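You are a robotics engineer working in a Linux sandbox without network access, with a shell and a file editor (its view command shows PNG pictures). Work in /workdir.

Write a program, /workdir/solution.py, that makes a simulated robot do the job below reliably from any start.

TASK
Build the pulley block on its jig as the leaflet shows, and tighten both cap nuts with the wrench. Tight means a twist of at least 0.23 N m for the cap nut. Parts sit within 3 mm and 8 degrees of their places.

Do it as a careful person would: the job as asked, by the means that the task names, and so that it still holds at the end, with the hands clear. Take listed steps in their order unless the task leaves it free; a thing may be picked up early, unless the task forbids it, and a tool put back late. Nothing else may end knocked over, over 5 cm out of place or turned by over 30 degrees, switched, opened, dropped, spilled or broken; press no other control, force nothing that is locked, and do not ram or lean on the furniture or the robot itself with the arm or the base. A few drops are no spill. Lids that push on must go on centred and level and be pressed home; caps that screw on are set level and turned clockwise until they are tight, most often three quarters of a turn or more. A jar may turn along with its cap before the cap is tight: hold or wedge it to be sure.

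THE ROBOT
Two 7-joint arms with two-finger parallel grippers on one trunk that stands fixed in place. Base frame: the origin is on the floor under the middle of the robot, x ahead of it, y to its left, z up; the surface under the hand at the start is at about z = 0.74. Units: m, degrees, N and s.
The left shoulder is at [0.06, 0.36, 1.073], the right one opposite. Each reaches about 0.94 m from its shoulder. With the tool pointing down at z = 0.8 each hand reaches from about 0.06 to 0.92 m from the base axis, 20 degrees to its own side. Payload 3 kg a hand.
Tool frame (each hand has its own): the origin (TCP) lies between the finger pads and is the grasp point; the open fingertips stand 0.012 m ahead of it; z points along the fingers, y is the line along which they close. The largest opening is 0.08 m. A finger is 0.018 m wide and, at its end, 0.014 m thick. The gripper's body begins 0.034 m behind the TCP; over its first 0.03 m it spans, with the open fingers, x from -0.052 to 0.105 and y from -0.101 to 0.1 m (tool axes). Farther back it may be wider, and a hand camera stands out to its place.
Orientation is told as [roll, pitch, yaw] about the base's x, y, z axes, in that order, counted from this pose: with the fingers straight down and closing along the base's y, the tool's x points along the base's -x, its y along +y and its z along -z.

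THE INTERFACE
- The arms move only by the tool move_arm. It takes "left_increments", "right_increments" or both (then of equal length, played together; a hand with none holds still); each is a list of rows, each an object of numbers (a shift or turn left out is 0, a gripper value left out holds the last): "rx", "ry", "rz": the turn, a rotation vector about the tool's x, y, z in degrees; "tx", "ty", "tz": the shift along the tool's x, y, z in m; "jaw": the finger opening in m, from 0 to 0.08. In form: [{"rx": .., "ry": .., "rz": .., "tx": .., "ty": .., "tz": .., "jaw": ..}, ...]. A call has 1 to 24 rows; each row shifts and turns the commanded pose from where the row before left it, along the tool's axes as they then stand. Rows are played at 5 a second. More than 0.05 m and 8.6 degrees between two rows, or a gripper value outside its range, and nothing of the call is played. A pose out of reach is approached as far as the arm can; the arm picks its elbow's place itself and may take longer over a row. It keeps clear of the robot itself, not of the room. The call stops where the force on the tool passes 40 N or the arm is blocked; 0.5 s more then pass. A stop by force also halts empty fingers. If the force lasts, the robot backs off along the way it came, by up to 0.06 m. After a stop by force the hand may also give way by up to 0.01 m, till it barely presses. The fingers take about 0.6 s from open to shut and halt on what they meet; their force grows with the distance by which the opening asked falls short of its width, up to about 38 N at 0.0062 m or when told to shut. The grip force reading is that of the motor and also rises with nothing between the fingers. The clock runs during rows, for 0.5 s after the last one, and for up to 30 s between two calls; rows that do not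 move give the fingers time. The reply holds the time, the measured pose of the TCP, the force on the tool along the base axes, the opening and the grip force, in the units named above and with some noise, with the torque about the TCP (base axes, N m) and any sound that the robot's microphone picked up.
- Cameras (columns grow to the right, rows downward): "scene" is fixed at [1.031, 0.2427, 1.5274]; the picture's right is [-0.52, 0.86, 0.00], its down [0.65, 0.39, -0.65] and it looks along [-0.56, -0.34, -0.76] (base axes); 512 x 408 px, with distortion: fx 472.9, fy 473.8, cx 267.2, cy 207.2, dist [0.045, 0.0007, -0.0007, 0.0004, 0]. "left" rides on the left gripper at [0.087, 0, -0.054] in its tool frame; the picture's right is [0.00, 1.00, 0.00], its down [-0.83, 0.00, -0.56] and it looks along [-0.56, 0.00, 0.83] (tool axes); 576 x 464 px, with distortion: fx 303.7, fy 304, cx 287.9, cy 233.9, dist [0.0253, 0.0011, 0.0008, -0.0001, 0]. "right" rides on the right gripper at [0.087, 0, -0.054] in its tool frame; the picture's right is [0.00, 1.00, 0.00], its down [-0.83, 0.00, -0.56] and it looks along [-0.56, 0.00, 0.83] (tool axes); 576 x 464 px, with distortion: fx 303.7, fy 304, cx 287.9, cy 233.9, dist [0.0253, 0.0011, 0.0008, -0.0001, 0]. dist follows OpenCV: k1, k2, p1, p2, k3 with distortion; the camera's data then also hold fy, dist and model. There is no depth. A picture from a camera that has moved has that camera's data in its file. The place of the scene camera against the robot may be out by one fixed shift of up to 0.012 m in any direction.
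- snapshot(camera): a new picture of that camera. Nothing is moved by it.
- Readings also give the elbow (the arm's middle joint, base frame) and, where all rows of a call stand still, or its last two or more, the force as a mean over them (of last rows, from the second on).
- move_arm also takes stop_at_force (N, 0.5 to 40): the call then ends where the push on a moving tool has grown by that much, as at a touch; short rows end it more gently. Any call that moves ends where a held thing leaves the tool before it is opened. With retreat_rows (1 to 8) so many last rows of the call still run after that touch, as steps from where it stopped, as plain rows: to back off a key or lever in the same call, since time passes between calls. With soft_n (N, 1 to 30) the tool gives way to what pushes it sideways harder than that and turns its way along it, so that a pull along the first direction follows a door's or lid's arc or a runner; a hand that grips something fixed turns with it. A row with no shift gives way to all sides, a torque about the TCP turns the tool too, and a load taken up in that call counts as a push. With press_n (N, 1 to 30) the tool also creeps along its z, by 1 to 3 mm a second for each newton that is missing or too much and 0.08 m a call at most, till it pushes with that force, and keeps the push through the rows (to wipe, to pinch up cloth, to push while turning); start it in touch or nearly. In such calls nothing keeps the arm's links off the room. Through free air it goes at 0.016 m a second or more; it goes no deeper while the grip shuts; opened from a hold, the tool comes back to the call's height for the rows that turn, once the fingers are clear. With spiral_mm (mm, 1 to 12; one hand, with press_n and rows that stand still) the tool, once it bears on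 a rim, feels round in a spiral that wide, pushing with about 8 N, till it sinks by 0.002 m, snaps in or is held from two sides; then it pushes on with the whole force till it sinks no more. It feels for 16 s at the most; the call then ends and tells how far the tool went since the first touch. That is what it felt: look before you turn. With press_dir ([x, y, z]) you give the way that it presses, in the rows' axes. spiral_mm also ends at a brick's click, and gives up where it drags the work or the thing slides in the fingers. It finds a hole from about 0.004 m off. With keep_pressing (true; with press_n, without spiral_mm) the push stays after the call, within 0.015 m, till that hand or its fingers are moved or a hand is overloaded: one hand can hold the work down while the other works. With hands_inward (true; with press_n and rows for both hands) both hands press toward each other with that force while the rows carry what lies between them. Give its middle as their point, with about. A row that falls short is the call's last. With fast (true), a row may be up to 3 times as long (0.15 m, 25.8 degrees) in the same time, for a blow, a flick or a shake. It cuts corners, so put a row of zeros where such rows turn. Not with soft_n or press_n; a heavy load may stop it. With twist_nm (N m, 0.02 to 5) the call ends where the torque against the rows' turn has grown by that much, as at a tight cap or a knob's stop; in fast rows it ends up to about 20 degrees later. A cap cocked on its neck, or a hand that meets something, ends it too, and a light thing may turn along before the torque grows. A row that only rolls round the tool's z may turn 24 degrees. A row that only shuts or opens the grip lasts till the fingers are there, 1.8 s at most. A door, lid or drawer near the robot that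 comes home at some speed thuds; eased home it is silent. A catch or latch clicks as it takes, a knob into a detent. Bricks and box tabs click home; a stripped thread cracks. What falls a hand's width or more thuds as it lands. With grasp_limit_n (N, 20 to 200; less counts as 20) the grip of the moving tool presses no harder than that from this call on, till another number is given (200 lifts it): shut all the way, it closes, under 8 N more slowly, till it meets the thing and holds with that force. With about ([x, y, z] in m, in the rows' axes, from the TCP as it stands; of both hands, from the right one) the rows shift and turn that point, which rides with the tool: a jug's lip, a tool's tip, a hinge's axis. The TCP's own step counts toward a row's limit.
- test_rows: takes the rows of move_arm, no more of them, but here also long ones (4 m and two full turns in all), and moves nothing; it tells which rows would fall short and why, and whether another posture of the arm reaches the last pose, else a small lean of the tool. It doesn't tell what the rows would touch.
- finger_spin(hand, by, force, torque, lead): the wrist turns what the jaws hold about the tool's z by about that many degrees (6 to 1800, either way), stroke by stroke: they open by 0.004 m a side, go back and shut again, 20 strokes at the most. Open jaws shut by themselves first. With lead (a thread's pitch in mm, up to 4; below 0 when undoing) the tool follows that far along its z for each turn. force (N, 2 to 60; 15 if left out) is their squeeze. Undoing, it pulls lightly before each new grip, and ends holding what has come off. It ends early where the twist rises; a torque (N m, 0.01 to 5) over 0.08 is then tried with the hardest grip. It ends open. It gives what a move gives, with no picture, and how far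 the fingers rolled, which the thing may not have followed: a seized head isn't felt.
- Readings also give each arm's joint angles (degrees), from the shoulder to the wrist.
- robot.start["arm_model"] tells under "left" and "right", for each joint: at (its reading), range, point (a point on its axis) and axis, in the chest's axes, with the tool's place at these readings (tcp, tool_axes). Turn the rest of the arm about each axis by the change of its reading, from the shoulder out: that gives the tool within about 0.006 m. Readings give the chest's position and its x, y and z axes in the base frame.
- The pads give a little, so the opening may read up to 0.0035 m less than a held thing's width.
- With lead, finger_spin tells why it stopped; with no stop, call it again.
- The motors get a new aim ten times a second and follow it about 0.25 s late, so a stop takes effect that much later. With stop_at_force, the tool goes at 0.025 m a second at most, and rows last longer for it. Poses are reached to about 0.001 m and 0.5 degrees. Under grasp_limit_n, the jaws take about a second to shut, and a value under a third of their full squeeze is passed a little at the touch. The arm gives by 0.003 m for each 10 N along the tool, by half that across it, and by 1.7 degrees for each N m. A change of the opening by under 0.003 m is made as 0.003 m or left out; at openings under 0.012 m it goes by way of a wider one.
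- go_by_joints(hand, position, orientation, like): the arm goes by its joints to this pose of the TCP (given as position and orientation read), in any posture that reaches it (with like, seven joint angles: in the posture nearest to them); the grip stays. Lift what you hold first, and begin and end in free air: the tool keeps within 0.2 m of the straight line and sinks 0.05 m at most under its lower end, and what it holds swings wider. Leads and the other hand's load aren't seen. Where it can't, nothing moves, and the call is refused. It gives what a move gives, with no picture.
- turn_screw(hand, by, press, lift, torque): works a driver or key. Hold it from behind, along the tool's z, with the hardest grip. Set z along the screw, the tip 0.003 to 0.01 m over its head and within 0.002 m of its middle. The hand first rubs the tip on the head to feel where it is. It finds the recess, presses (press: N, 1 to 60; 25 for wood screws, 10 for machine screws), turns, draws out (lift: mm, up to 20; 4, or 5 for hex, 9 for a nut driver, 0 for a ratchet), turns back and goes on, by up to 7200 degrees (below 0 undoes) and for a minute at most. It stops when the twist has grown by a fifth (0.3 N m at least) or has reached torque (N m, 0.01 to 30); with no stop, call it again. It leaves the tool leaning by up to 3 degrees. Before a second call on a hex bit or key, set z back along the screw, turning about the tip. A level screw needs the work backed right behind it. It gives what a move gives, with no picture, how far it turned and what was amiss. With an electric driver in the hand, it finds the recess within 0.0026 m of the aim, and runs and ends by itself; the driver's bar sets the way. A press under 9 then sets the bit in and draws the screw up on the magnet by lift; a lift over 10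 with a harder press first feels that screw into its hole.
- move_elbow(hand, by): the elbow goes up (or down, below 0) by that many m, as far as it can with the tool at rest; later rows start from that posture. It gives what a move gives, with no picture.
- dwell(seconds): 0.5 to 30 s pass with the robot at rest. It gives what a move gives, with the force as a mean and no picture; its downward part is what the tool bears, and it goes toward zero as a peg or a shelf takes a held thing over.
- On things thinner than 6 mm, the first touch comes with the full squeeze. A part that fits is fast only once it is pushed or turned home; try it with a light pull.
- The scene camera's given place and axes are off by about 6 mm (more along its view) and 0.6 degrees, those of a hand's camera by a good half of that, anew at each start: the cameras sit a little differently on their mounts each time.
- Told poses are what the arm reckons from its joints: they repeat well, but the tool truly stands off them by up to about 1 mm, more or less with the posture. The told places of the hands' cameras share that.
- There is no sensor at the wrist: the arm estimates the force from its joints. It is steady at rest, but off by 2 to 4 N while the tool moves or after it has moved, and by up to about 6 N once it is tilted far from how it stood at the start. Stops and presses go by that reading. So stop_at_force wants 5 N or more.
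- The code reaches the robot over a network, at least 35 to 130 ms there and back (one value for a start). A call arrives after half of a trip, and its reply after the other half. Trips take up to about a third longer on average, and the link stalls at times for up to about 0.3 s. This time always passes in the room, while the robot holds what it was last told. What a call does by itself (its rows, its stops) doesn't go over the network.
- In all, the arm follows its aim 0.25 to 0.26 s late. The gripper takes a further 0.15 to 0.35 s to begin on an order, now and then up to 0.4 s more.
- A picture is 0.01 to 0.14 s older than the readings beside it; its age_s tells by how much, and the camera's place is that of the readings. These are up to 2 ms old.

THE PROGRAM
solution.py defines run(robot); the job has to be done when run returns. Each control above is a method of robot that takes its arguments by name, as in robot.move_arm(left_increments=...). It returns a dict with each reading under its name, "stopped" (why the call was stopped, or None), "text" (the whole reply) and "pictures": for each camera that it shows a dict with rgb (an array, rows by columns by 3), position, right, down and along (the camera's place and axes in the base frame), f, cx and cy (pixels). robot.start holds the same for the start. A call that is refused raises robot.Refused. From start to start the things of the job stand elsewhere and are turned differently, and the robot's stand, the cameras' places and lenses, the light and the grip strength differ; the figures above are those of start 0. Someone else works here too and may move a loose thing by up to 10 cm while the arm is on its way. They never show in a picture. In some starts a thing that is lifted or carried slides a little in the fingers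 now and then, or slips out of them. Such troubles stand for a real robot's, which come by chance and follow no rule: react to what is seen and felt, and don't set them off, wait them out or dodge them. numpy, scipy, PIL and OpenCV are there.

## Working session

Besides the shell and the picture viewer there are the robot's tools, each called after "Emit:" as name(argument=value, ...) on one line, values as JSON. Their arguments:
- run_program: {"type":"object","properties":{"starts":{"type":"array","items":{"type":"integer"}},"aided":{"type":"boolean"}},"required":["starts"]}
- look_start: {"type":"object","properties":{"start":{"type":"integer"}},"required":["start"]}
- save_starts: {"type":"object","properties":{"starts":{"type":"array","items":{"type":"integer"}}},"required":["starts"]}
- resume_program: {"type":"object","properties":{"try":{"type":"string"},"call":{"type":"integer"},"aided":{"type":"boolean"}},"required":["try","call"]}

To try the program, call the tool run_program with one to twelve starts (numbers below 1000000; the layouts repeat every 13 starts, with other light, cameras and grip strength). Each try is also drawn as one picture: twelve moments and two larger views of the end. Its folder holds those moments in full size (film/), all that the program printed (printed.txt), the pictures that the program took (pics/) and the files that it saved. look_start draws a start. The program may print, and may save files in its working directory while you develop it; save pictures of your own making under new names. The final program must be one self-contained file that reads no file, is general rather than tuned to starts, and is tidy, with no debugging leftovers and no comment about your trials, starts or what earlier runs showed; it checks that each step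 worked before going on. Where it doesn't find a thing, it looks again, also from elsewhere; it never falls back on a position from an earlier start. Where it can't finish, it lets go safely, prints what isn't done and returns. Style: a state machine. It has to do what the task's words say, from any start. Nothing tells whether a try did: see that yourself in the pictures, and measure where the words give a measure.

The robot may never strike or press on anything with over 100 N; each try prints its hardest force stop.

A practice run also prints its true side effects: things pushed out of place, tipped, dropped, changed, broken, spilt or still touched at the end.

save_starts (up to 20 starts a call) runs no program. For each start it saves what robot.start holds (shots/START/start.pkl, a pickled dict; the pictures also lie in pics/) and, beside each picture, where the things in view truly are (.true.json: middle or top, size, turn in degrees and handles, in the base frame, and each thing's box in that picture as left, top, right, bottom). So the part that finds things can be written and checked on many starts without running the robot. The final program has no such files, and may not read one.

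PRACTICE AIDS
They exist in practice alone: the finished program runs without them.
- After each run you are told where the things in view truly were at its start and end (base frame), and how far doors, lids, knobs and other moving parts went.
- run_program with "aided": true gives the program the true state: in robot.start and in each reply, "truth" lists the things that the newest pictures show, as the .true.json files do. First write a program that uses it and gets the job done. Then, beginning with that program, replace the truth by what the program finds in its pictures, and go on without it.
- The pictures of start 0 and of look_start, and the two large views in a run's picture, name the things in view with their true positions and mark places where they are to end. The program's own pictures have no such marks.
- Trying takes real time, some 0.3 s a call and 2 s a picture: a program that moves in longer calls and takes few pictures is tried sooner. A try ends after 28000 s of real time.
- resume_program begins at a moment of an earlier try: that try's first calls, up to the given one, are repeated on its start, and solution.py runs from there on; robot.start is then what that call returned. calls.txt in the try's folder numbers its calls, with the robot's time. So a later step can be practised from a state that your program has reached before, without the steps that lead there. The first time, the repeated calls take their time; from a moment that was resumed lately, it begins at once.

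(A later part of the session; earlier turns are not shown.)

```bash
cd /workdir; ls; wc -l src/*.py dev/*.py; cat src/a_geometry.py src/b_shapes.py
```

```text
__pycache__
dev
pics
runs
shots
solution.py
src
start0
   279 src/a_geometry.py
   183 src/b_shapes.py
   221 src/c_vision.py
   322 src/d_finding.py
   217 src/e_arm.py
    93 src/f_bench.py
   139 src/g_plan.py
   508 src/h_job.py
    49 dev/ba.py
    34 dev/base.py
    35 dev/base2.py
    15 dev/e1.py
    24 dev/e10.py
     2 dev/e11.py
    28 dev/e2.py
    39 dev/e3.py
    20 dev/e4.py
    22 dev/e5.py
    16 dev/e6.py
     7 dev/e7.py
    28 dev/e8.py
    12 dev/e9.py
    77 dev/hook.py
   124 dev/lib.py
    13 dev/m0.py
     7 dev/m1.py
    16 dev/m2.py
    18 dev/m3.py
    23 dev/m4.py
    21 dev/m5.py
    28 dev/m6.py
    11 dev/m7.py
    35 dev/plan_test.py
    23 dev/res.py
     8 dev/show.py
    15 dev/survey_test.py
     9 dev/sv.py
    25 dev/t1.py
     9 dev/t2.py
    11 dev/t3.py
    15 dev/t4.py
    14 dev/t5.py
    15 dev/t6.py
     4 dev/x1.py
  2814 total
import copy
import itertools
from collections import Counter
from dataclasses import dataclass
from enum import Enum, auto
from functools import cached_property

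import cv2
import numpy as np
from scipy import ndimage
from scipy.spatial.transform import Rotation

MM = 0.001
EYE = np.eye(4)
UP = np.array([0.0, 0.0, 1.0])
DOWN = np.diag([-1.0, 1.0, -1.0, 1.0])     # the tool's axes with the fingers straight down


# ---------------------------------------------------------------------------
# Poses (4 x 4 matrices; metres and degrees)
# ---------------------------------------------------------------------------

def pose_of(axes=np.eye(3), origin=(0, 0, 0)):
    pose = np.eye(4)
    pose[:3, :3], pose[:3, 3] = axes, origin
    return pose


def shift(x=0.0, y=0.0, z=0.0):
    return pose_of(origin=(x, y, z))


def turn(x=0.0, y=0.0, z=0.0):
    """The turn by a rotation vector."""
    return pose_of(cv2.Rodrigues(np.radians([x, y, z], dtype=float))[0])


def inverse(pose):
    return pose_of(pose[:3, :3].T, -pose[:3, :3].T @ pose[:3, 3])


def apply(pose, points):
    """The points moved by a pose, or by each of a stack of poses."""
    if pose.ndim == 2:
        return np.asarray(points) @ pose[:3, :3].T + pose[:3, 3]
    return points @ pose[:, :3, :3].transpose(0, 2, 1) + pose[:, None, :3, 3]


def steps_as_poses(steps):
    """A stack of poses from rows of a shift and a rotation vector."""
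    poses = np.tile(EYE, (len(steps), 1, 1))
    poses[:, :3, :3] = Rotation.from_rotvec(steps[:, 3:], degrees=True).as_matrix()
    poses[:, :3, 3] = steps[:, :3]
    return poses


def grid_of(reach, spacing):
    """All steps on a grid that reaches so far to both sides, in each of six ways."""
    axes = [np.arange(-np.ceil(far / gap), np.ceil(far / gap) + 1) * gap
            for far, gap in zip(reach, spacing)]
    return np.stack(np.meshgrid(*axes, indexing="ij"), -1).reshape(-1, len(axes))


def nudged(pose, step):
    """The pose shifted by step[:3] and turned by step[3:], in its own axes."""
    return pose @ shift(*step[:3]) @ turn(*step[3:6])


def step_between(first, second):
    """The step with which nudged() leads from the first pose to the second."""
    change = inverse(first) @ second
    return np.r_[change[:3, 3], Rotation.from_matrix(change[:3, :3]).as_rotvec(degrees=True)]


def unit(vectors):
    return vectors / (np.linalg.norm(vectors, axis=-1, keepdims=True) + 1e-12)


def wrap(angle, period=360.0):
    return (angle + period / 2) % period - period / 2


def heading(vector):
    return float(np.degrees(np.arctan2(vector[1], vector[0])))


def tilt_of(pose):
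    """The angle between the pose's z axis and the vertical."""
    return np.degrees(np.arccos(np.clip(pose[..., 2, 2], -1, 1)))


def apart(first, second):
    """The level distance between two poses."""
    return float(np.linalg.norm(first[:2, 3] - second[:2, 3]))


# ---------------------------------------------------------------------------
# Solids: each tells its edges as seen from a point, and the distance to it
# ---------------------------------------------------------------------------

def arc(radius, start, end, centre=(0, 0), count=24):
    angles = np.radians(np.linspace(start, end, count))
    return np.c_[np.cos(angles), np.sin(angles)] * radius + centre


def circle(diameter, centre=(0, 0), count=40):
    return arc(diameter / 2, 0, 360, centre, count + 1)[:-1]


def rectangle(x0, x1, y0, y1):
    return np.array([[x0, y0], [x1, y0], [x1, y1], [x0, y1]], float)


def stadium(length, width):
    reach = (length - width) / 2
    return np.vstack([arc(width / 2, -90, 90, (reach, 0)), arc(width / 2, 90, 270, (-reach, 0))])


def along_line(corners, spacing):
    """Evenly spread points on a polyline, and its direction at each."""
    sides = np.diff(corners, axis=0)
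    ends = np.cumsum(np.linalg.norm(sides, axis=1))
    count = max(int(ends[-1] / spacing), 1)
    at = (np.arange(count) + 0.5) * ends[-1] / count
    index = np.searchsorted(ends, at)
    ways = unit(sides[index])
    return corners[index + 1] - ways * (ends[index] - at)[:, None], ways


class Prism:
    """An outline (anticlockwise, in mm) with holes, drawn out from low to high."""

    def __init__(self, outline, low, high, holes=(), shows="top bottom sides", spacing=2.0):
        self.loops = [np.asarray(loop, float) * MM for loop in (outline, *holes)]
        self.low, self.high = low * MM, high * MM
        self.shows, self.spacing = shows, spacing * MM

    @cached_property
    def rims(self):
        points, ways = [np.zeros((0, 3))], [np.zeros((0, 3))]
        for name, z in (("top", self.high), ("bottom", self.low)):
            for loop in self.loops if name in self.shows else ():
                flat, way = along_line(np.vstack([loop, loop[:1]]), self.spacing)
                points.append(np.c_[flat, np.full(len(flat), z)])
                ways.append(np.c_[way, np.zeros(len(flat))])
        return np.vstack(points), np.vstack(ways)

    def edges(self, eye):
        points, ways = self.rims
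        if "sides" not in self.shows:
            return points, ways
        loop = self.loops[0]
        sides = unit(np.roll(loop, -1, 0) - loop)
        facing = np.sum(sides[:, ::-1] * [1, -1] * (eye[:2] - loop), axis=1) > 0
        sharp = np.sum(sides * np.roll(sides, 1, 0), axis=1) < 0.7
        feet = loop[(facing != np.roll(facing, 1)) | (sharp & facing)]
        heights = along_line(np.array([[self.low], [self.high]]), self.spacing)[0]
        upright = np.c_[np.repeat(feet, len(heights), 0), np.tile(heights, (len(feet), 1))]
        return np.vstack([points, upright]), np.vstack([ways, np.tile(UP, (len(upright), 1))])

    @cached_property
    def field(self):
        """The signed distance to the outline on a grid: corner, cell and values."""
        corner = self.loops[0].min(0) - 0.02
        extent = self.loops[0].max(0) + 0.02 - corner
        cell = max(0.2 * MM, extent.max() / 700)
        mask = np.zeros((extent[::-1] / cell).astype(int) + 1, np.uint8)
        cv2.fillPoly(mask, [np.round((loop - corner) / cell * 16).astype(np.int32)
                            for loop in self.loops], 1, shift=4)
        outside, inside = (cv2.distanceTransform(m, cv2.DIST_L2, 5) for m in (1 - mask, mask))
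        return corner, cell, (outside - inside + mask) * cell

    def distance(self, points):
        corner, cell, values = self.field
        at = (points[..., :2] - corner) / cell
        index = np.clip(np.rint(at), 0, np.array(values.shape[::-1]) - 1).astype(int)
        level = values[index[..., 1], index[..., 0]]
        level = level + np.maximum(np.linalg.norm(at - index, axis=-1) - 1, 0) * cell
        upright = np.maximum(self.low - points[..., 2], points[..., 2] - self.high)
        return np.where((level > 0) & (upright > 0), np.hypot(level, upright),
                        np.maximum(level, upright))

    def hull(self, spacing):
        """Points spread over the outer walls."""
        loop = self.loops[0]
        flat = along_line(np.vstack([loop, loop[:1]]), spacing)[0]
        if len(loop) < 10:
            flat = np.vstack([flat, loop])
        heights = np.linspace(self.low, self.high, int((self.high - self.low) / spacing) + 2)
        return np.vstack([np.c_[flat, np.full(len(flat), z)] for z in heights])


class Tube:
    """A round bar bent along a level line (mm)."""

    def __init__(self, line, height, diameter):
        self.line = np.c_[line, np.full(len(line), height)] * MM
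        self.radius = diameter / 2 * MM
        self.points, self.ways = along_line(self.line, 2 * MM)

    def edges(self, eye):
        out = unit(np.cross(self.ways, self.points - eye)) * self.radius
        return np.vstack([self.points + out, self.points - out]), np.vstack([self.ways] * 2)

    def distance(self, points):
        squares = (np.sum(points ** 2, -1)[..., None] - 2 * points @ self.points.T
                   + np.sum(self.points ** 2, -1))
        return np.sqrt(np.maximum(squares.min(-1), 0)) - self.radius

    def hull(self, spacing):
        points, ways = along_line(self.line, spacing)
        out = np.cross(ways, UP)
        return np.vstack([points + way * self.radius for way in (out, -out, UP, -UP)])


class Lines:
    """Edges that show on a surface (polylines, mm); they have no bulk."""

    def __init__(self, *lines, spacing=1.0):
        parts = [along_line(np.asarray(line, float) * MM, spacing * MM) for line in lines]
        self.points, self.ways = map(np.vstack, zip(*parts))

    def edges(self, eye):
        return self.points, self.ways

    def distance(self, points):
        return np.full(points.shape[:-1], np.inf)

    def hull(self, spacing):
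        return self.points[:1]


class Placed:
    """A solid at a pose of its own."""

    def __init__(self, solid, pose):
        self.solid, self.pose, self.back = solid, pose, inverse(pose)

    def edges(self, eye):
        points, ways = self.solid.edges(apply(self.back, eye))
        return apply(self.pose, points), ways @ self.pose[:3, :3].T

    def distance(self, points):
        return self.solid.distance(apply(self.back, points))

    def hull(self, spacing):
        return apply(self.pose, self.solid.hull(spacing))


class Shape:
    """Several solids in one frame."""

    def __init__(self, *solids):
        self.solids = solids

    def edges(self, eye):
        return tuple(map(np.vstack, zip(*(solid.edges(eye) for solid in self.solids))))

    @cached_property
    def corners(self):
        """For each solid, points that span it."""
        return [solid.hull(4 * MM) for solid in self.solids]

    @cached_property
    def hull(self):
        return np.vstack(self.corners)

    @cached_property
    def bounds(self):
        return self.hull.min(0), self.hull.max(0)

    def distance(self, points, within=0.05):
        """Signed distances; those beyond `within` are only lower bounds."""
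        low, high = self.bounds
        gaps = np.max(np.maximum(low - points, points - high), axis=-1)
        near = gaps < within
        if near.any():
            gaps[near] = np.min([solid.distance(points[near]) for solid in self.solids], axis=0)
        return gaps


# ---------------------------------------------------------------------------
# The shapes of the things (mm). A part's origin is the middle of its underside.
# ---------------------------------------------------------------------------

TABLE = 0.74
STUD_SPAN = 36 * MM
STUD_TOP = 79.3 * MM
RAIL_HEIGHT = 10 * MM
LEAFLET_SLOPE, LEAFLET_TOP = 1.72, 0.27
ALONG_X = pose_of(np.array([[0, 0, 1], [1, 0, 0], [0, 1, 0]]))     # outline in y and z
ALONG_Y = pose_of(np.array([[1, 0, 0], [0, 0, -1], [0, 1, 0]]))    # outline in x and z


def ring(diameter, hole, low, high, **options):
    return Prism(circle(diameter), low, high, [circle(hole)], **options)


def hexagon(across_flats):
    return circle(across_flats / np.cos(np.pi / 6), count=6)


def wrench_shape():
    along = np.array([12, 25, 40, 60, 110, 140, 165])
    half = np.array([16.2, 14.15, 14.15, 14.4, 15.6, 18.3, 23.1]) / 2
    handle = np.vstack([np.c_[along, -half], np.c_[along, half][::-1]])
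    slot = [[17.1, -8.6], [-3.3, -8.6], [-7.3, 0], [-3.3, 8.6], [17.1, 8.6]]
    head = Prism(np.vstack([arc(19.1, 50, 310), slot]), 0, 7.7, shows="top")
    socket = arc(19.35 / 2, 0, 360, count=13)
    return Shape(Prism(circle(26.2), -5.1, 6, [socket[:-1]], shows="top", spacing=1),
                 Lines(np.c_[socket, np.full(13, -5.1)]),
                 Prism(handle, -2.6, 2.5, shows="top"),
                 Placed(head, shift(182.3 * MM) @ turn(z=17.6)))


JIG = Shape(
    Prism(rectangle(-84, 84, -44, 44), 0, 8.2, shows="top", spacing=4),
    Prism(stadium(129.7, 58), 8.2, 23.5, shows="top", spacing=3),
    *[Prism(rectangle(x - 22, x + 22, -43.6, -32.4), 0, 8.5, shows="top", spacing=3)
      for x in (-36, 36)],
    *[Prism(circle(9.8, (x, 0)), 23.5, 78, shows="sides") for x in (-36, 36)],
    *[Prism(circle(7.9, (x, 0)), 78, 79.1, shows="top", spacing=1) for x in (-36, 36)])
LEAFLET = Shape(Placed(Prism(rectangle(-210, 210, 0, 300), -3, 0, shows="top", spacing=6),
                       shift(z=6 * MM) @ turn(x=59.7)))
LEAFLET_FOOT = Shape(Prism(rectangle(-210, 210, 0, 30), 0, 6))
SLEEVE = Shape(ring(17.8, 11.5, 0, 36.4, spacing=1))
SHEAVE = Shape(ring(56.2, 18.5, 13.9, 16.4, shows="top"), ring(46, 18.5, 0, 14, shows=""),
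               Prism(circle(56.2), 0, 2.5, shows="top"))
DISC = Shape(ring(55.8, 20.1, 0, 3, shows="top"))
COLLAR = Shape(ring(21.7, 11.4, 0, 11.6, spacing=1))
HOOK = Shape(ring(27.2, 11.3, 0, 13, spacing=1.5),
             Tube(np.vstack([[[12, 0], [33, 0]], arc(20.8, 132.5, -117.5, (60.3, -2.1))]), 6.5, 12))
PLATE = Shape(Prism(stadium(130.2, 58.2), 0, 4, [circle(10.7, (x, 0)) for x in (-36, 36)],
                    shows="top"))
NUT = Shape(Prism(hexagon(17), 0, 16.2, [circle(10.3)], spacing=1),
            Prism(circle(16.4), 16.2, 18, shows="top", spacing=1),
            Prism(circle(10.6), 18, 21.4, shows="top", spacing=1))
WRENCH = wrench_shape()

FINGER = Shape(Placed(Prism([[0, 10], [0, -6], [4, -7], [12, -36], [28, -36], [25, -24],
                             [14.5, -4], [14.5, 10]], -9, 9), ALONG_X))
FINGER_BULK = np.vstack([
    Placed(Prism([[0, 12], [0, -34], [27, -34], [26, -24], [14.5, -4], [14.5, 12]], -9, 9),
           ALONG_X).hull(4 * MM)])
HAND_BULK = np.vstack([
    Placed(Prism([[-21, -34], [21, -34], [21, -35], [-21, -35]], -94, 94), ALONG_Y).hull(8 * MM),
    Placed(Prism([[-26, -43], [26, -43], [31, -105], [-31, -105]], -102, 102), ALONG_Y).hull(0.02),
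    Placed(Prism([[-53, -37], [-26, -37], [-26, -85], [-53, -85]], -16, 16), ALONG_Y).hull(9 * MM),
    Placed(Prism([[28, -84], [70, -51], [89, -38], [109, -69], [90, -84]], -18, 18),
           ALONG_Y).hull(9 * MM),
    Prism(circle(120), -290, -105).hull(0.04)])


def fingers_at(tool, opening):
    return [(FINGER, tool @ turn(z=side) @ shift(y=opening / 2)) for side in (0, 180)]


def hand_points(*openings):
    """Points on the outside of the hand, with its fingers at each of these openings."""
    return np.vstack([HAND_BULK] + [(FINGER_BULK + [0, opening / 2, 0]) * [1, side, 1]
                                    for opening in openings for side in (-1, 1)])


def finger_marks(opening):
    """The edges of the pads that the hand's own camera sees."""
    lines = np.array([[[8.6, 9.63, -4], [8.6, 9.63, 7]], [[9.07, 1, 9.69], [9.07, 8.5, 9.69]],
                      [[-6, 8.28, -5.28], [6, 8.28, -5.28]], [[-8.85, 1, -5.1], [-8.85, 7, -5.1]],
                      [[8.7, 14.43, -3], [8.7, 14.43, 7]]]) + [0, opening / 2 / MM, 0]
    return Shape(Lines(*lines, *(lines * [1, -1, 1])))


# ---------------------------------------------------------------------------
# The kinds of part
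# ---------------------------------------------------------------------------

def on_side(radius, length):
    return shift(z=radius * MM) @ turn(y=90) @ shift(z=-length / 2 * MM) @ turn(z=90)


def twins(step, height=None):
    """The turns about the z axis by steps and, given a part's height, the same upside down."""
    flips = [EYE] if height is None else [EYE, shift(z=height * MM) @ turn(x=180)]
    return np.array([flip @ turn(z=yaw) for flip in flips for yaw in range(0, 360, step)])


@dataclass(frozen=True, eq=False)
class Grip:
    frame: np.ndarray   # in the part's frame: where the pads bear; they close along its y axis
    width: float
    cost: float
    firm: bool          # a grip that is not firm serves only for moving the part about the table


def grips(width, places, yaws, cost=0.0, firm=True):
    return tuple(Grip(shift(x * MM, 0, z * MM) @ turn(z=yaw), width * MM, cost, firm)
                 for x, z in places for yaw in yaws)


@dataclass(frozen=True, eq=False)
class Kind:
    name: str
    shape: Shape
    colour: str
    level: float        # the height at which it shows best on a map
    share: float        # the share of its edges that pictures of it show at the least
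    period: float       # the turn about its z axis that brings it onto itself; 0 if it is round
    twins: np.ndarray   # the ways in which it may be put on its stud
    grips: tuple
    rests: tuple = (EYE,)       # the ways in which it comes to rest on the table
    rises: tuple = ()           # how much higher it may lie, on rails or rests
    play: tuple = (0.3 * MM, 0.3, 0.3)      # how far it may be off these: in height, roll and pitch

    @cached_property
    def centre(self):
        return np.mean(self.shape.bounds, axis=0)

    @cached_property
    def reach(self):
        """How far it extends from its middle."""
        return np.linalg.norm(self.shape.hull - self.centre, axis=1).max()

    def shows_yaw(self, pose):
        return self.period > 0 or 45 < tilt_of(pose) < 135


ALL_ROUND = range(0, 360, 15)
plate = Kind("cheek plate", PLATE, "yellow", 8 * MM, 0.55, 180, twins(180),
             grips(58, [(0, 2)], (0, 180)) + grips(58, [(-22, 2), (22, 2)], (0, 180), 1, False),
             rises=(5 * MM, 10 * MM), play=(3 * MM, 4, 2))
wrench = Kind("wrench", WRENCH, "grey", 15 * MM, 0.45, 360, twins(60),
              grips(17.5, [(72, 0)], [0]) + grips(17.5, [(72, 0), (92, 0), (112, 0)], (0, 180), 0.3, False),
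              (shift(z=5.7 * MM),), rises=(9 * MM,), play=(0.5 * MM, 1, 1))
hook = Kind("hook", HOOK, "red", 8 * MM, 0.42, 360, twins(360, 13),
            grips(27, [(0, 6.5)], (0, 180)) + grips(27, [(0, 6.5)], (-30, 30, 150, 210), 1),
            (EYE, shift(z=13 * MM) @ turn(x=180)))
sheave = Kind("sheave", SHEAVE, "pale", 15 * MM, 0.62, 0, twins(15), grips(56, [(0, 11)], ALL_ROUND))
disc = Kind("disc", DISC, "grey", 8 * MM, 0.55, 0, twins(15), grips(56, [(0, 1.5)], ALL_ROUND),
            rises=(5 * MM, 10 * MM), play=(3 * MM, 4, 4))
sleeve = Kind("sleeve", SLEEVE, "yellow", 15 * MM, 0.54, 0, twins(15, 36.4),
              grips(18, [(0, 25), (0, 11.4)], ALL_ROUND), (EYE, on_side(8.9, 36.4)))
collar = Kind("collar", COLLAR, "dark", 8 * MM, 0.58, 0, twins(15, 11.6),
              grips(22, [(0, 5.8)], ALL_ROUND) + grips(22, [(0, 9.5)], ALL_ROUND, 1.5),
              (EYE, on_side(10.9, 11.6)))
nut = Kind("cap nut", NUT, "pale", 15 * MM, 0.25, 60, twins(15),
           grips(17, [(0, 10)], range(0, 360, 60)) + grips(19, [(0, 10)], range(30, 360, 60), 1)
           + tuple(Grip(shift(z=10.7 * MM) @ turn(x=side), 21.5 * MM, 2, False) for side in (-90, 90)),
           (on_side(8.5, 21), EYE))
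KINDS = plate, wrench, hook, sheave, disc, sleeve, collar, nut      # the plainest to see come first


@dataclass(eq=False)
class Part:
    kind: Kind
    pose: np.ndarray

    @property
    def body(self):
        return self.kind.shape, self.pose

    @property
    def middle(self):
        return apply(self.pose, self.kind.centre)
```

```bash
cd /workdir; cat src/c_vision.py
```

```text
# ---------------------------------------------------------------------------
# Pictures, and fitting shapes to their edges
# ---------------------------------------------------------------------------

SIGHT_STEPS = 0.7 * MM * 1.22 ** np.arange(27)


class View:
    """A picture and the pose of its camera."""

    def __init__(self, picture, camera, tool=None, opening=None):
        self.rgb = np.asarray(picture["rgb"], np.float32)
        self.smooth = cv2.GaussianBlur(self.rgb, (0, 0), 0.8)
        self.size = np.array(self.rgb.shape[1::-1])
        self.focal = np.array([picture["f"], picture.get("fy", picture["f"])], float)
        self.centre = np.array([picture["cx"], picture["cy"]], float)
        self.lens = np.array(picture.get("dist", np.zeros(5)), float)
        self.camera, self.tool, self.opening = camera, tool, opening

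    def pixels(self, points):
        """Where points that are given in the camera's frame show."""
        flat = np.clip(points[..., :2] / np.maximum(points[..., 2:], 1e-3), -3, 3)
        x, y = flat[..., 0], flat[..., 1]
        k1, k2, p1, p2, k3 = self.lens
        r2 = x * x + y * y
        gain = 1 + r2 * (k1 + r2 * (k2 + r2 * k3))
        bent = np.stack([x * gain + 2 * p1 * x * y + p2 * (r2 + 2 * x * x),
                         y * gain + 2 * p2 * x * y + p1 * (r2 + 2 * y * y)], -1)
        return bent * self.focal + self.centre

    def project(self, points):
        return self.pixels(apply(inverse(self.camera), points))

    def on_level(self, pixels, height):
        """The points at this height that show at these pixels."""
        flat = (np.asarray(pixels, float) - self.centre) / self.focal
        rays = np.concatenate([flat, np.ones_like(flat[..., :1])], -1)
        for _ in range(4):
            rays[..., :2] += flat - (self.pixels(rays) - self.centre) / self.focal
        rays = rays @ self.camera[:3, :3].T
        eye = self.camera[:3, 3]
        return eye + rays * ((height - eye[2]) / np.minimum(rays[..., 2:], -1e-3))

    def inside(self, pixels, border=3):
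        return np.all((pixels > border) & (pixels < self.size - 1 - border), axis=-1)

    def fingers(self):
        return [] if self.tool is None else fingers_at(self.tool, self.opening)

    @cached_property
    def contrast(self):
        """For each pixel, how the colour changes: the terms xx, xy, yy."""
        dx, dy = (cv2.Sobel(self.smooth, -1, *order) / 8 for order in ((1, 0), (0, 1)))
        return np.dstack([np.sum(a * b, -1) for a, b in ((dx, dx), (dx, dy), (dy, dy))])

    @cached_property
    def grain(self):
        """The change of colour per pixel that noise and wood grain make."""
        return float(np.sqrt(np.median(self.contrast[..., 0] + self.contrast[..., 2]))) + 0.3

    @cached_property
    def colours(self):
        """For each class of colour, how surely each pixel is of it; the wood is the reference."""
        logs = np.log(self.smooth + 10)
        tones = np.dstack([logs[..., 0] - logs[..., 1], logs[..., 2] - logs[..., 1], logs.mean(-1)])
        warmth = tones[..., 0] - tones[..., 1]
        woody = (warmth > 0.3) & (warmth < 0.85) & (tones[..., 0] < 0.35)
        red, blue, light = np.moveaxis(tones - np.median(tones[woody] if woody.any() else tones,
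                                                         axis=0), -1, 0)
        wood = ramp(np.hypot(red, blue), 0.24, 0.12)
        plain = cv2.erode(np.float32(wood > 0.1), np.ones((3, 3)))
        near, far = (light - cv2.GaussianBlur(light * plain, (0, 0), blur)
                     / (cv2.GaussianBlur(plain, (0, 0), blur) + 0.01) for blur in (7, 20))
        grey = ramp(blue - red, 0.13, 0.3) * ramp(blue - red, 1.1, 0.8)
        return {"wood": wood * ramp(far, -0.85, -0.55),
                "light wood": plain * ramp(near, 0.05, 0.2),
                "grey": grey,
                "pale": grey * ramp(far, -0.45, -0.2),
                "dark": ramp(blue - red, 0.05, 0.2) * ramp(far, -0.1, -0.4),
                "yellow": ramp(-blue, 0.1, 0.3) * ramp(red, 0.6, 0.45),
                "red": ramp(red, 0.35, 0.55)}

    def silhouette(self, bodies, grow=2):
        """A mask of where these bodies (shape, pose) show."""
        mask = np.zeros(self.rgb.shape[:2], np.uint8)
        for shape, pose in bodies:
            for corners in shape.corners:
                outline = cv2.convexHull(self.project(apply(pose, corners)).astype(np.int32))
                cv2.fillConvexPoly(mask, outline, 1)
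        return cv2.dilate(mask, np.ones((2 * grow + 1,) * 2, np.uint8)) > 0


def ramp(values, zero, one):
    return np.clip((values - zero) / (one - zero), 0, 1).astype(np.float32)


def sample(image, pixels):
    count = pixels.size // 2
    rows = np.resize(pixels.astype(np.float32), (count // 1000 + 1, 1000, 2))
    values = cv2.remap(image, rows, None, cv2.INTER_LINEAR, borderMode=cv2.BORDER_REPLICATE)
    return values.reshape(-1, *image.shape[2:])[:count].reshape(pixels.shape[:-1] + image.shape[2:])


def hidden(points, eye, bodies, depth=0.3 * MM):
    """Which points have one of the bodies (shape, pose) between them and the eye."""
    sight = points[:, None] + unit(eye - points)[:, None] * SIGHT_STEPS[:, None]
    covered = np.zeros(len(points), bool)
    for shape, pose in bodies:
        covered |= (shape.distance(apply(inverse(pose), sight), 2 * MM) < -depth).any(1)
    return covered


def visible_edges(view, shape, pose, screens=()):
    """Edge points in sight (shape's frame), their pixels and their normals in the picture."""
    eye = view.camera[:3, 3]
    points, ways = shape.edges(apply(inverse(pose), eye))
    placed = apply(pose, points)
    pixels = view.project(placed)
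    runs = view.project(apply(pose, points + ways * MM)) - pixels
    keep = view.inside(pixels) & (np.linalg.norm(runs, axis=1) > 0.1)
    keep[keep] = ~hidden(placed[keep], eye, [(shape, pose)])
    keep[keep] = ~hidden(placed[keep], eye, screens, depth=0.0)
    return points[keep], pixels[keep], unit(runs[keep, ::-1] * [1, -1])


def scan(view, shape, poses, screens=()):
    """How well the shape's edges lie on the picture's, at each of some similar poses."""
    points, _, normals = visible_edges(view, shape, poses[len(poses) // 2], screens)
    if len(points) < 8:
        return np.zeros(len(poses))
    skip = len(points) // 120 + 1
    points, (x, y) = points[::skip], normals[::skip].T.astype(np.float32)
    pixels = view.pixels(apply((inverse(view.camera) @ poses).astype(np.float32),
                               points.astype(np.float32)))
    xx, xy, yy = np.moveaxis(sample(view.contrast, pixels), -1, 0)
    across = np.maximum(xx * x * x + 2 * xy * x * y + yy * y * y, 0)
    excess = np.maximum(np.sqrt(across) - np.sqrt(np.maximum(xx + yy - across, 0)), 0)
    return np.mean(excess / (excess + 2 * view.grain), axis=1)


def nearest_edges(view, pixels, normals, span):
    """For each pixel: how far along its normal the picture has an edge, and how clear that is."""
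    steps = np.arange(-span - 1.5, span + 1.6, 0.5)
    lines = pixels[:, None] + normals[:, None] * steps[:, None]
    beside = normals[:, None, ::-1] * [1.2, -1.2]
    colours = sum(sample(view.smooth, lines + k * beside) for k in (-1, 0, 1)) / 3
    change = np.linalg.norm(colours[:, 2:] - colours[:, :-2], axis=-1)
    before, middle, after = change[:, :-2], change[:, 1:-1], change[:, 2:]
    clear = middle ** 2 / (middle ** 2 + (3 * view.grain) ** 2)
    merit = np.sqrt(middle) * clear * np.exp(-0.5 * (steps[2:-2] / (0.6 * span)) ** 2)
    merit *= (middle >= before) & (middle >= after)
    best = np.arange(len(pixels)), merit.argmax(1)
    bend = np.maximum(2 * middle[best] - before[best] - after[best], 1e-6)
    offsets = steps[2:-2][best[1]] + np.clip(0.25 * (after[best] - before[best]) / bend, -0.5, 0.5)
    return offsets, clear[best] * (merit[best] > 0)


def fit(arrange, spread, spans=(6, 4, 3, 2, 2)):
    """Finds the parameters with which shapes lie on the edges of pictures.

    arrange(parameters) lists (view, camera, shape, pose, screens); spread tells how far each
    parameter may be from zero. Returns the parameters and the share of edges that were found.
    """
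    spread = np.asarray(spread, float)
    free = np.flatnonzero(spread)
    values, share = np.zeros(len(spread)), 0.0
    for span in spans:
        found = []
        for view, camera, shape, pose, screens in arrange(values):
            view.camera = camera
            points, pixels, normals = visible_edges(view, shape, pose, screens)
            offsets, clear = (nearest_edges(view, pixels, normals, span) if len(points)
                              else np.zeros((2, 0)))
            found.append((points, normals, np.sum(pixels * normals, 1) + offsets, clear))
        clear = np.concatenate([entry[3] for entry in found])
        if len(clear) < 8:
            return values, 0.0

        def misses(trial):
            return np.concatenate([
                np.sum(view.pixels(apply(inverse(camera) @ pose, points)) * normals, 1) - aims
                for (view, camera, _, pose, _), (points, normals, aims, _)
                in zip(arrange(trial), found)])

        miss = misses(values)
        slopes = np.stack([(misses(values + 0.01 * row) - miss) / 0.01
                           for row in np.diag(spread)[free]], 1)
        step = np.zeros(len(free))
        for width in (span, span / 2, span / 3, span / 3):
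            weights = clear / (1 + ((miss + slopes @ step) / width) ** 2) ** 2
            step = -np.linalg.solve(slopes.T * weights @ slopes + np.eye(len(free)),
                                    slopes.T @ (weights * miss) + values[free] / spread[free])
        values[free] += step * spread[free]
        share = float(np.mean(clear * np.exp(-0.5 * (miss + slopes @ step) ** 2)))
    return values, share


def locate(views, shape, pose, search, spread, axes=np.eye(3), screens=(), liking=0.0):
    """Finds a shape near a pose: first on a grid that reaches as far as `search`, then finely.

    Both `search` and `spread` are a shift and a turn about the shape's middle, in these axes;
    `liking` favours the given pose. Returns the pose and the share of the edges that were found.
    """
    middle = np.mean(shape.bounds, axis=0)
    frame = pose_of(axes, apply(pose, middle))
    rest = inverse(frame) @ pose
    screens = [[*view.fingers(), *screens] for view in views]
    if np.any(search):
        gap = 2 * min(np.linalg.norm(view.camera[:3, 3] - frame[:3, 3]) / view.focal[0]
                      for view in views)
        angle = min(np.degrees(1.3 * gap / np.linalg.norm(shape.hull - middle, axis=1).max()), 6)
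        steps = grid_of(search, [gap] * 3 + [angle] * 3)
        poses = frame @ steps_as_poses(steps)
        scores = sum(scan(view, shape, poses @ rest, cover) for view, cover in zip(views, screens))
        scores = scores * (1 - liking * np.linalg.norm(steps / np.add(search, 1e-9), axis=1))
        frame = poses[np.argmax(scores)]
    step, share = fit(lambda step: [(view, view.camera, shape, nudged(frame, step) @ rest, cover)
                                    for view, cover in zip(views, screens)], spread, (4, 3, 2, 2))
    return nudged(frame, step) @ rest, share
```

```bash
cd /workdir; cat src/d_finding.py
```

```text
# ---------------------------------------------------------------------------
# Finding things on the table
# ---------------------------------------------------------------------------

AREA = np.array([[0.1, -0.7], [1.25, 0.6]])     # the corners of the region that is mapped
MOSAIC_CELL = 2 * MM
SMALL = 25 * MM         # a small part extends less than this from its middle


def round_kernel(across):
    return cv2.getStructuringElement(cv2.MORPH_ELLIPSE, (across, across))


def value_at(grid, points, cell=MOSAIC_CELL):
    """What a map holds under these points."""
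    cells = ((points[..., :2] - AREA[0].astype(np.float32)) / cell + 0.5).astype(np.int32)
    return grid[np.clip(cells[..., 1], 0, grid.shape[0] - 1),
                np.clip(cells[..., 0], 0, grid.shape[1] - 1)]


def in_frame(frame, grid):
    """The x and y of a level grid's cells in another frame."""
    x, y = np.moveaxis((grid - frame[:2, 3]) @ frame[:2, :2], -1, 0)
    return x, y


class Mosaic:
    """Several views laid over each other, as a map of the table."""

    GRID = np.float32(np.dstack(np.meshgrid(*(np.arange(*ends, MOSAIC_CELL) for ends in AREA.T))))

    def __init__(self, views, screens=()):
        self.views, self.screens, self.layouts = views, [], {}
        self.clear = [np.float32(~view.silhouette(view.fingers())) for view in views]
        self.cover(screens)

    def cover(self, bodies):
        """Leaves out what these bodies hide."""
        self.screens += bodies
        for view, clear in zip(self.views, self.clear):
            clear[view.silhouette(bodies)] = 0

    def layout(self, level):
        """For each view, where it shows the cells at this level, and how much it counts."""
        if level not in self.layouts:
            points = np.dstack([self.GRID, np.full_like(self.GRID[..., 0], TABLE + level)])
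            self.layouts[level] = []
            for view in self.views:
                seen = apply(inverse(view.camera).astype(np.float32), points)
                pixels = view.pixels(seen).astype(np.float32)
                self.layouts[level].append((pixels, view.inside(pixels) / np.sum(seen ** 2, -1) ** 2))
        return self.layouts[level]

    def map(self, colour, level, unseen=0.0):
        total, weights = 1e-3 * unseen, 1e-3
        for view, clear, (pixels, weight) in zip(self.views, self.clear, self.layout(level)):
            weight = weight * sample(clear, pixels)
            total, weights = total + weight * sample(view.colours[colour], pixels), weights + weight
        return total / weights

    def bare(self, places, level):
        """For places at a level: whether any view sees past them to the wood."""
        points = np.concatenate([places, np.full_like(places[..., :1], TABLE + level)], -1)
        past = False
        for view, clear in zip(self.views, self.clear):
            pixels = view.project(points)
            wood = cv2.erode(view.colours["wood"] * clear, np.ones((3, 3)))
            past = past | (view.inside(pixels) & (sample(wood, pixels) > 0.7))
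        return past

    def matches(self, shape, rest, colour, level, yaws, allowed=1.0, least=0.3, most=6, alone=False):
        """The likeliest poses (and their scores) of a shape of one colour that rests so.

        The shape has to stand out from what is around it; if it is alone, that is wood.
        """
        inner = self.map(colour, level)
        maps = inner, 1 - self.map("wood", level, unseen=1.0) if alone else inner
        stencils = footprint(shape, rest)
        half = len(stencils[0]) // 2
        best, best_yaw = np.zeros((2, *inner.shape))
        for yaw in yaws:
            turning = cv2.getRotationMatrix2D((half, half), -float(yaw), 1)
            inside, around = (cv2.filter2D(layer, -1, cv2.warpAffine(stencil, turning, stencil.shape))
                              for layer, stencil in zip(maps, stencils))
            score = (inside - around) * allowed
            best_yaw[score > best] = yaw
            best = np.maximum(best, score)
        found = []
        while len(found) < most and best.max() > least:
            cell = np.unravel_index(best.argmax(), best.shape)
            pose = shift(*self.GRID[cell], TABLE) @ turn(z=best_yaw[cell]) @ rest
            found.append((pose, float(best[cell])))
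            cv2.circle(best, (int(cell[1]), int(cell[0])), max(int(half * 0.8), 7), 0, -1)
        return found

    def views_of(self, shape, pose, count=3):
        """The nearest views that show most of a shape."""
        points = apply(pose, shape.hull[::len(shape.hull) // 40 + 1])
        merits = []
        for view, clear in zip(self.views, self.clear):
            pixels = view.project(points)
            shown = np.mean(view.inside(pixels) * sample(clear, pixels))
            merits.append(shown ** 3 / np.linalg.norm(view.camera[:3, 3] - points.mean(0)))
        order = np.argsort(merits)[::-1][:count]
        return [self.views[k] for k in order if merits[k] >= 0.4 * merits[order[0]]]


def footprint(shape, rest):
    """Two stencils: what a resting shape covers, and a band around that."""
    points = apply(rest, shape.hull)
    half = int(np.linalg.norm(points[:, :2], axis=1).max() / MOSAIC_CELL) + 6
    x, y = np.meshgrid(*[np.arange(-half, half + 1) * MOSAIC_CELL] * 2)
    gaps = np.min([shape.distance(apply(inverse(rest), np.dstack([x, y, np.full_like(x, z)])))
                   for z in np.linspace(points[:, 2].min(), points[:, 2].max(), 9)[1:-1]], axis=0)
    return [np.float32(mask / mask.sum()) for mask in (gaps < 0, (gaps > 3 * MM) & (gaps < 9 * MM))]


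def level_search(reach, angle):
    return [reach, reach, 0, 0, 0, angle]


def about_middle(shape, pose, yaw):
    """The pose turned about the vertical through the shape's middle."""
    middle = apply(pose, np.mean(shape.bounds, axis=0))
    return shift(*middle) @ turn(z=yaw) @ shift(*-middle) @ pose


def labels_in_front(view, jig):
    """The jig's pose, or the one half a turn from it: whichever puts the labels where they show."""
    spots = np.array([[x, -38, 8.5] for x in (-54, -44, -28, -18, 18, 28, 44, 54)]) * MM
    return max((jig, jig @ turn(z=180)),
               key=lambda pose: sample(view.smooth, view.project(apply(pose, spots))).mean())


def find_jig(views):
    """The jig's pose, roughly: a yellow plate with a base, labels and studs. Or None."""
    found = []
    for view in views:
        for seed, _ in Mosaic([view]).matches(PLATE, EYE, "yellow", 24 * MM, range(0, 180, 8),
                                              least=0.2, most=3):
            pose, share = locate([view], JIG, seed, level_search(9 * MM, 8), level_search(3 * MM, 3))
            found.append((labels_in_front(view, pose), share))
    pose, share = max(found, key=lambda entry: entry[1], default=(None, 0))
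    return pose if share > 0.52 else None


def find_leaflet(mosaic, jig):
    """The pose of the leaflet, a pale sheet whose foot runs behind the jig. Or None."""
    x, y = in_frame(jig, mosaic.GRID)
    behind = (np.hypot(x, y) < 0.27) & (y > 0.03)
    yaws = heading(jig[:, 0]) + np.arange(-40, 41, 2)
    for seed, _ in mosaic.matches(LEAFLET_FOOT, EYE, "grey", 6 * MM, yaws, behind, 0.15, most=1):
        return locate(mosaic.views, LEAFLET, seed, [0, 8 * MM, 0, 0, 0, 1.5], level_search(4 * MM, 1),
                      seed[:3, :3], mosaic.screens)[0]
    return None


def calibrate(views, jig):
    """Finds how the camera sits on the hand, and the jig, from views of the jig and the fingers.

    Returns the mount, the jig's pose and the share of the edges that were found.
    """
    marks = [finger_marks(view.opening) for view in views]
    shifts = steps_as_poses(grid_of([7 * MM, 7 * MM, 15 * MM, 0, 0, 0], [0.8 * MM] * 2 + [MM] * 4))
    scores = 0
    for view, mark in zip(views, marks):
        view.camera = view.tool @ CAMERA_MOUNT
        scores = scores + scan(view, mark, view.camera @ shifts @ inverse(CAMERA_MOUNT))
    mount = CAMERA_MOUNT @ inverse(shifts[np.argmax(scores)])
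    for view in views:
        view.camera = view.tool @ mount
    jig = locate(views[:2], JIG, jig, level_search(40 * MM, 4), level_search(3 * MM, 3))[0]
    jig = labels_in_front(views[0], jig)

    def arrange(values):
        cameras = [view.tool @ nudged(mount, values[:6]) for view in views]
        return ([(view, camera, JIG, nudged(jig, values[6:12]), view.fingers())
                 for view, camera in zip(views, cameras)]
                + [(view, camera, mark, view.tool @ shift(*values[12:]), ())
                   for view, camera, mark in zip(views, cameras, marks)])

    values, share = fit(arrange, [2 * MM] * 3 + [0.5] * 3 + level_search(2 * MM, 2) + [0.5 * MM] * 3)
    return nudged(mount, values[:6]), nudged(jig, values[6:12]), share


def find_table(mosaic, jig):
    """A mask of the table top: it ends where the wood ends, in front of the jig and to its sides."""
    x, y = in_frame(jig, mosaic.GRID)
    wood = mosaic.map("wood", 0.0, unseen=-1.0)

    def up_to_edge(along, band):
        counted = band & (wood > -0.01) & (along > 0)
        bins = np.rint(along[counted] / (4 * MM)).astype(int)
        shares = np.r_[np.bincount(bins, wood[counted]) / (np.bincount(bins) + 1e-6), np.zeros(45)]
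        ahead = np.lib.stride_tricks.sliding_window_view(shares[30:], 14).max(1)
        return along < (28 + np.argmax(ahead < 0.55)) * 4 * MM

    front = up_to_edge(-y, abs(x) < 0.3)
    return front & up_to_edge(x, front & (y < 0.05)) & up_to_edge(-x, front & (y < 0.05))


def refine(views, kind, pose, screens, reach, angle):
    """Fits a part that rests near this pose. Returns its pose and the share of its edges found."""
    turns = 0 if kind.period == 0 and tilt_of(pose) < 45 else 1
    pose, share = locate(views, kind.shape, pose, level_search(reach, angle * turns),
                         [3 * MM, 3 * MM, *kind.play, 4 * turns],
                         turn(z=heading(pose[:, 0]))[:3, :3], screens)
    return shift(z=max(TABLE - apply(pose, kind.shape.hull)[:, 2].min(), 0)) @ pose, share


def colouring(views, kind, pose, screens):
    """How much of a part's outline its colour fills, and how much wood is around it, at best."""
    shares = [(0.0, 0.0)]
    for view in views:
        free = ~view.silhouette([*screens, *view.fingers()])
        inner, near, far = (view.silhouette([(kind.shape, pose)], grow) for grow in (0, 3, 7))
        if (inner & free).any() and (far & ~near & free).any():
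            shares.append((view.colours[kind.colour][inner & free].mean(),
                           view.colours["wood"][far & ~near & free].mean()))
    return np.max(shares, axis=0)


def best_fit(views, kind, pose, screens, reach):
    """Like refine(), for a part of which only the outline is known so far."""
    yaws = range(0, 360, 30) if kind is nut else (0, 180) if kind is wrench else (0,)
    starts = [shift(z=rise) @ about_middle(kind.shape, pose, yaw)
              for yaw in yaws for rise in (0, *kind.rises)]
    angle = 15 if kind.reach < SMALL else 5
    return max((refine(views, kind, start, screens, reach, angle) for start in starts),
               key=lambda entry: entry[1])


def sightings(mosaic, kind, allowed, count):
    """The parts of a kind that the mosaic shows, the clearest first."""
    found = []
    for rest in kind.rests:
        rest = shift(*-Part(kind, rest).middle[:2]) @ rest
        yaws = np.arange(0, 360 if kind.period == 360 else 180,
                         min(np.degrees(6 * MM / kind.reach), 30)) if kind.shows_yaw(rest) else [0]
        for seed, score in mosaic.matches(kind.shape, rest, kind.colour, kind.level, yaws, allowed,
                                          most=count + (3 if kind.reach < SMALL else 1), alone=True):
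            views = mosaic.views_of(kind.shape, seed)
            pose, share = best_fit(views, kind, seed, mosaic.screens, 9 * MM)
            fill, wood = colouring(views, kind, pose, mosaic.screens)
            part = Part(kind, pose)
            if share > kind.share and fill > 0.3 and wood > 0.6 and value_at(allowed, part.middle):
                found.append((share + score / 2 + wood, part))
    return [part for _, part in sorted(found, key=lambda entry: -entry[0])]


def find_parts(mosaic, kinds, allowed):
    """Looks for one part for each of these kinds, and covers in the mosaic those it finds."""
    parts = []
    for kind in filter(kinds.count, KINDS):
        if kind.reach < SMALL:
            bulky = np.uint8(mosaic.map("wood", 8 * MM, unseen=1.0) < 0.5)
            allowed = allowed & (cv2.dilate(cv2.erode(bulky, np.ones((17, 17))), np.ones((21, 21))) == 0)
        chosen = []
        for part in sightings(mosaic, kind, allowed, kinds.count(kind)):
            if all(np.linalg.norm(part.middle - other.middle) > 0.018 for other in parts + chosen):
                chosen.append(part)
        chosen = chosen[:kinds.count(kind)]
        mosaic.cover([part.body for part in chosen])
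        parts += chosen
    return parts


def strange_heights(mosaic, allowed, unknown):
    """A map of the heights of what the mosaic shows and has not covered.

    What the views cannot see over, and ground that is unknown, is taken to slope up like a leaflet.
    """
    strange = allowed & (mosaic.map("wood", 0.0, unseen=1.0) < 0.4) & ~mosaic.bare(mosaic.GRID, 0.0)
    strange = cv2.morphologyEx(np.uint8(strange), cv2.MORPH_OPEN, round_kernel(5)) > 0
    heights = np.zeros(strange.shape, np.float32)
    for level in np.arange(6, 61, 6) * MM:
        heights[strange] = level
        strange[strange] = ~mosaic.bare(mosaic.GRID[strange], level)
    inward = cv2.distanceTransform(np.uint8(strange | unknown), cv2.DIST_L2, 5) * MOSAIC_CELL
    return np.maximum(cv2.dilate(heights, round_kernel(3)),
                      np.minimum(LEAFLET_SLOPE * inward, LEAFLET_TOP))


def leaflet_heights(leaflet, margin, mosaic=None):
    """A map of the leaflet's slope. It goes on to both sides, except where the table is bare."""
    x, y = in_frame(leaflet, Mosaic.GRID)
    heights = (y > -margin) * np.minimum(6 * MM + LEAFLET_SLOPE * (y + margin), LEAFLET_TOP)
    if mosaic is not None:
        columns = np.arange(-0.7, 0.7, MOSAIC_CELL)
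        strip = np.dstack(np.meshgrid(columns, np.arange(0, 0.05, MOSAIC_CELL)))
        bare = mosaic.bare(strip @ leaflet[:2, :2].T + leaflet[:2, 3], 0.0).mean(0) > 0.8
        heights *= np.interp(x, columns, ~ndimage.binary_erosion(bare, iterations=2)) > 0
    return heights.astype(np.float32)


def find_in_hand(view, kind, hold, screens=()):
    """The tool's pose in the frame of the part it holds, and the share of edges found."""
    expected, axes = view.tool @ inverse(hold), view.tool[:3, :3]
    give, tilts = (0, 0.5) if kind.reach < SMALL else (1, 1.5)
    pose, share = locate([view], kind.shape, expected, [0, give * MM, 0, 0, 0, give * 1.5],
                         [1.5 * MM, 0.3 * MM, MM, tilts, tilts, 1], axes, screens, liking=0.05)
    slipped, better = locate([view], kind.shape, expected, [10 * MM, 0, 10 * MM, 0, 18, 0],
                             [2 * MM, 0.3 * MM, 2 * MM, 3, 3, 3], axes, screens, liking=0.05)
    if better > share + 0.06:
        pose, share = slipped, better
    return inverse(pose) @ view.tool, share


def find_on_stud(views, kind, seat, screens):
    """A part that sits on its stud at or above its seat: its pose, and the share of edges found."""
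    half = max(TABLE + STUD_TOP - seat[2, 3], 0) / 2
    turns = {0: 0, 60: 30, 180: 0, 360: 12}[kind.period]
    return locate(views, kind.shape, shift(z=half) @ seat, [0, 0, half + 2 * MM, 0, 0, turns],
                  [0.7 * MM, 0.7 * MM, 2 * MM, 1.5, 1.5, 3 * bool(kind.period)], screens=screens)


def find_through_ring(view, pose, wrench_pose):
    """The pose of a nut that sits on its stud at any yaw, from a look through the wrench's ring."""
    return locate([view], NUT, pose, [MM, MM, 0, 0, 0, 30], [MM, MM, 0.2 * MM, 0, 0, 3],
                  screens=[(WRENCH, wrench_pose)], liking=0.1)[0]
```

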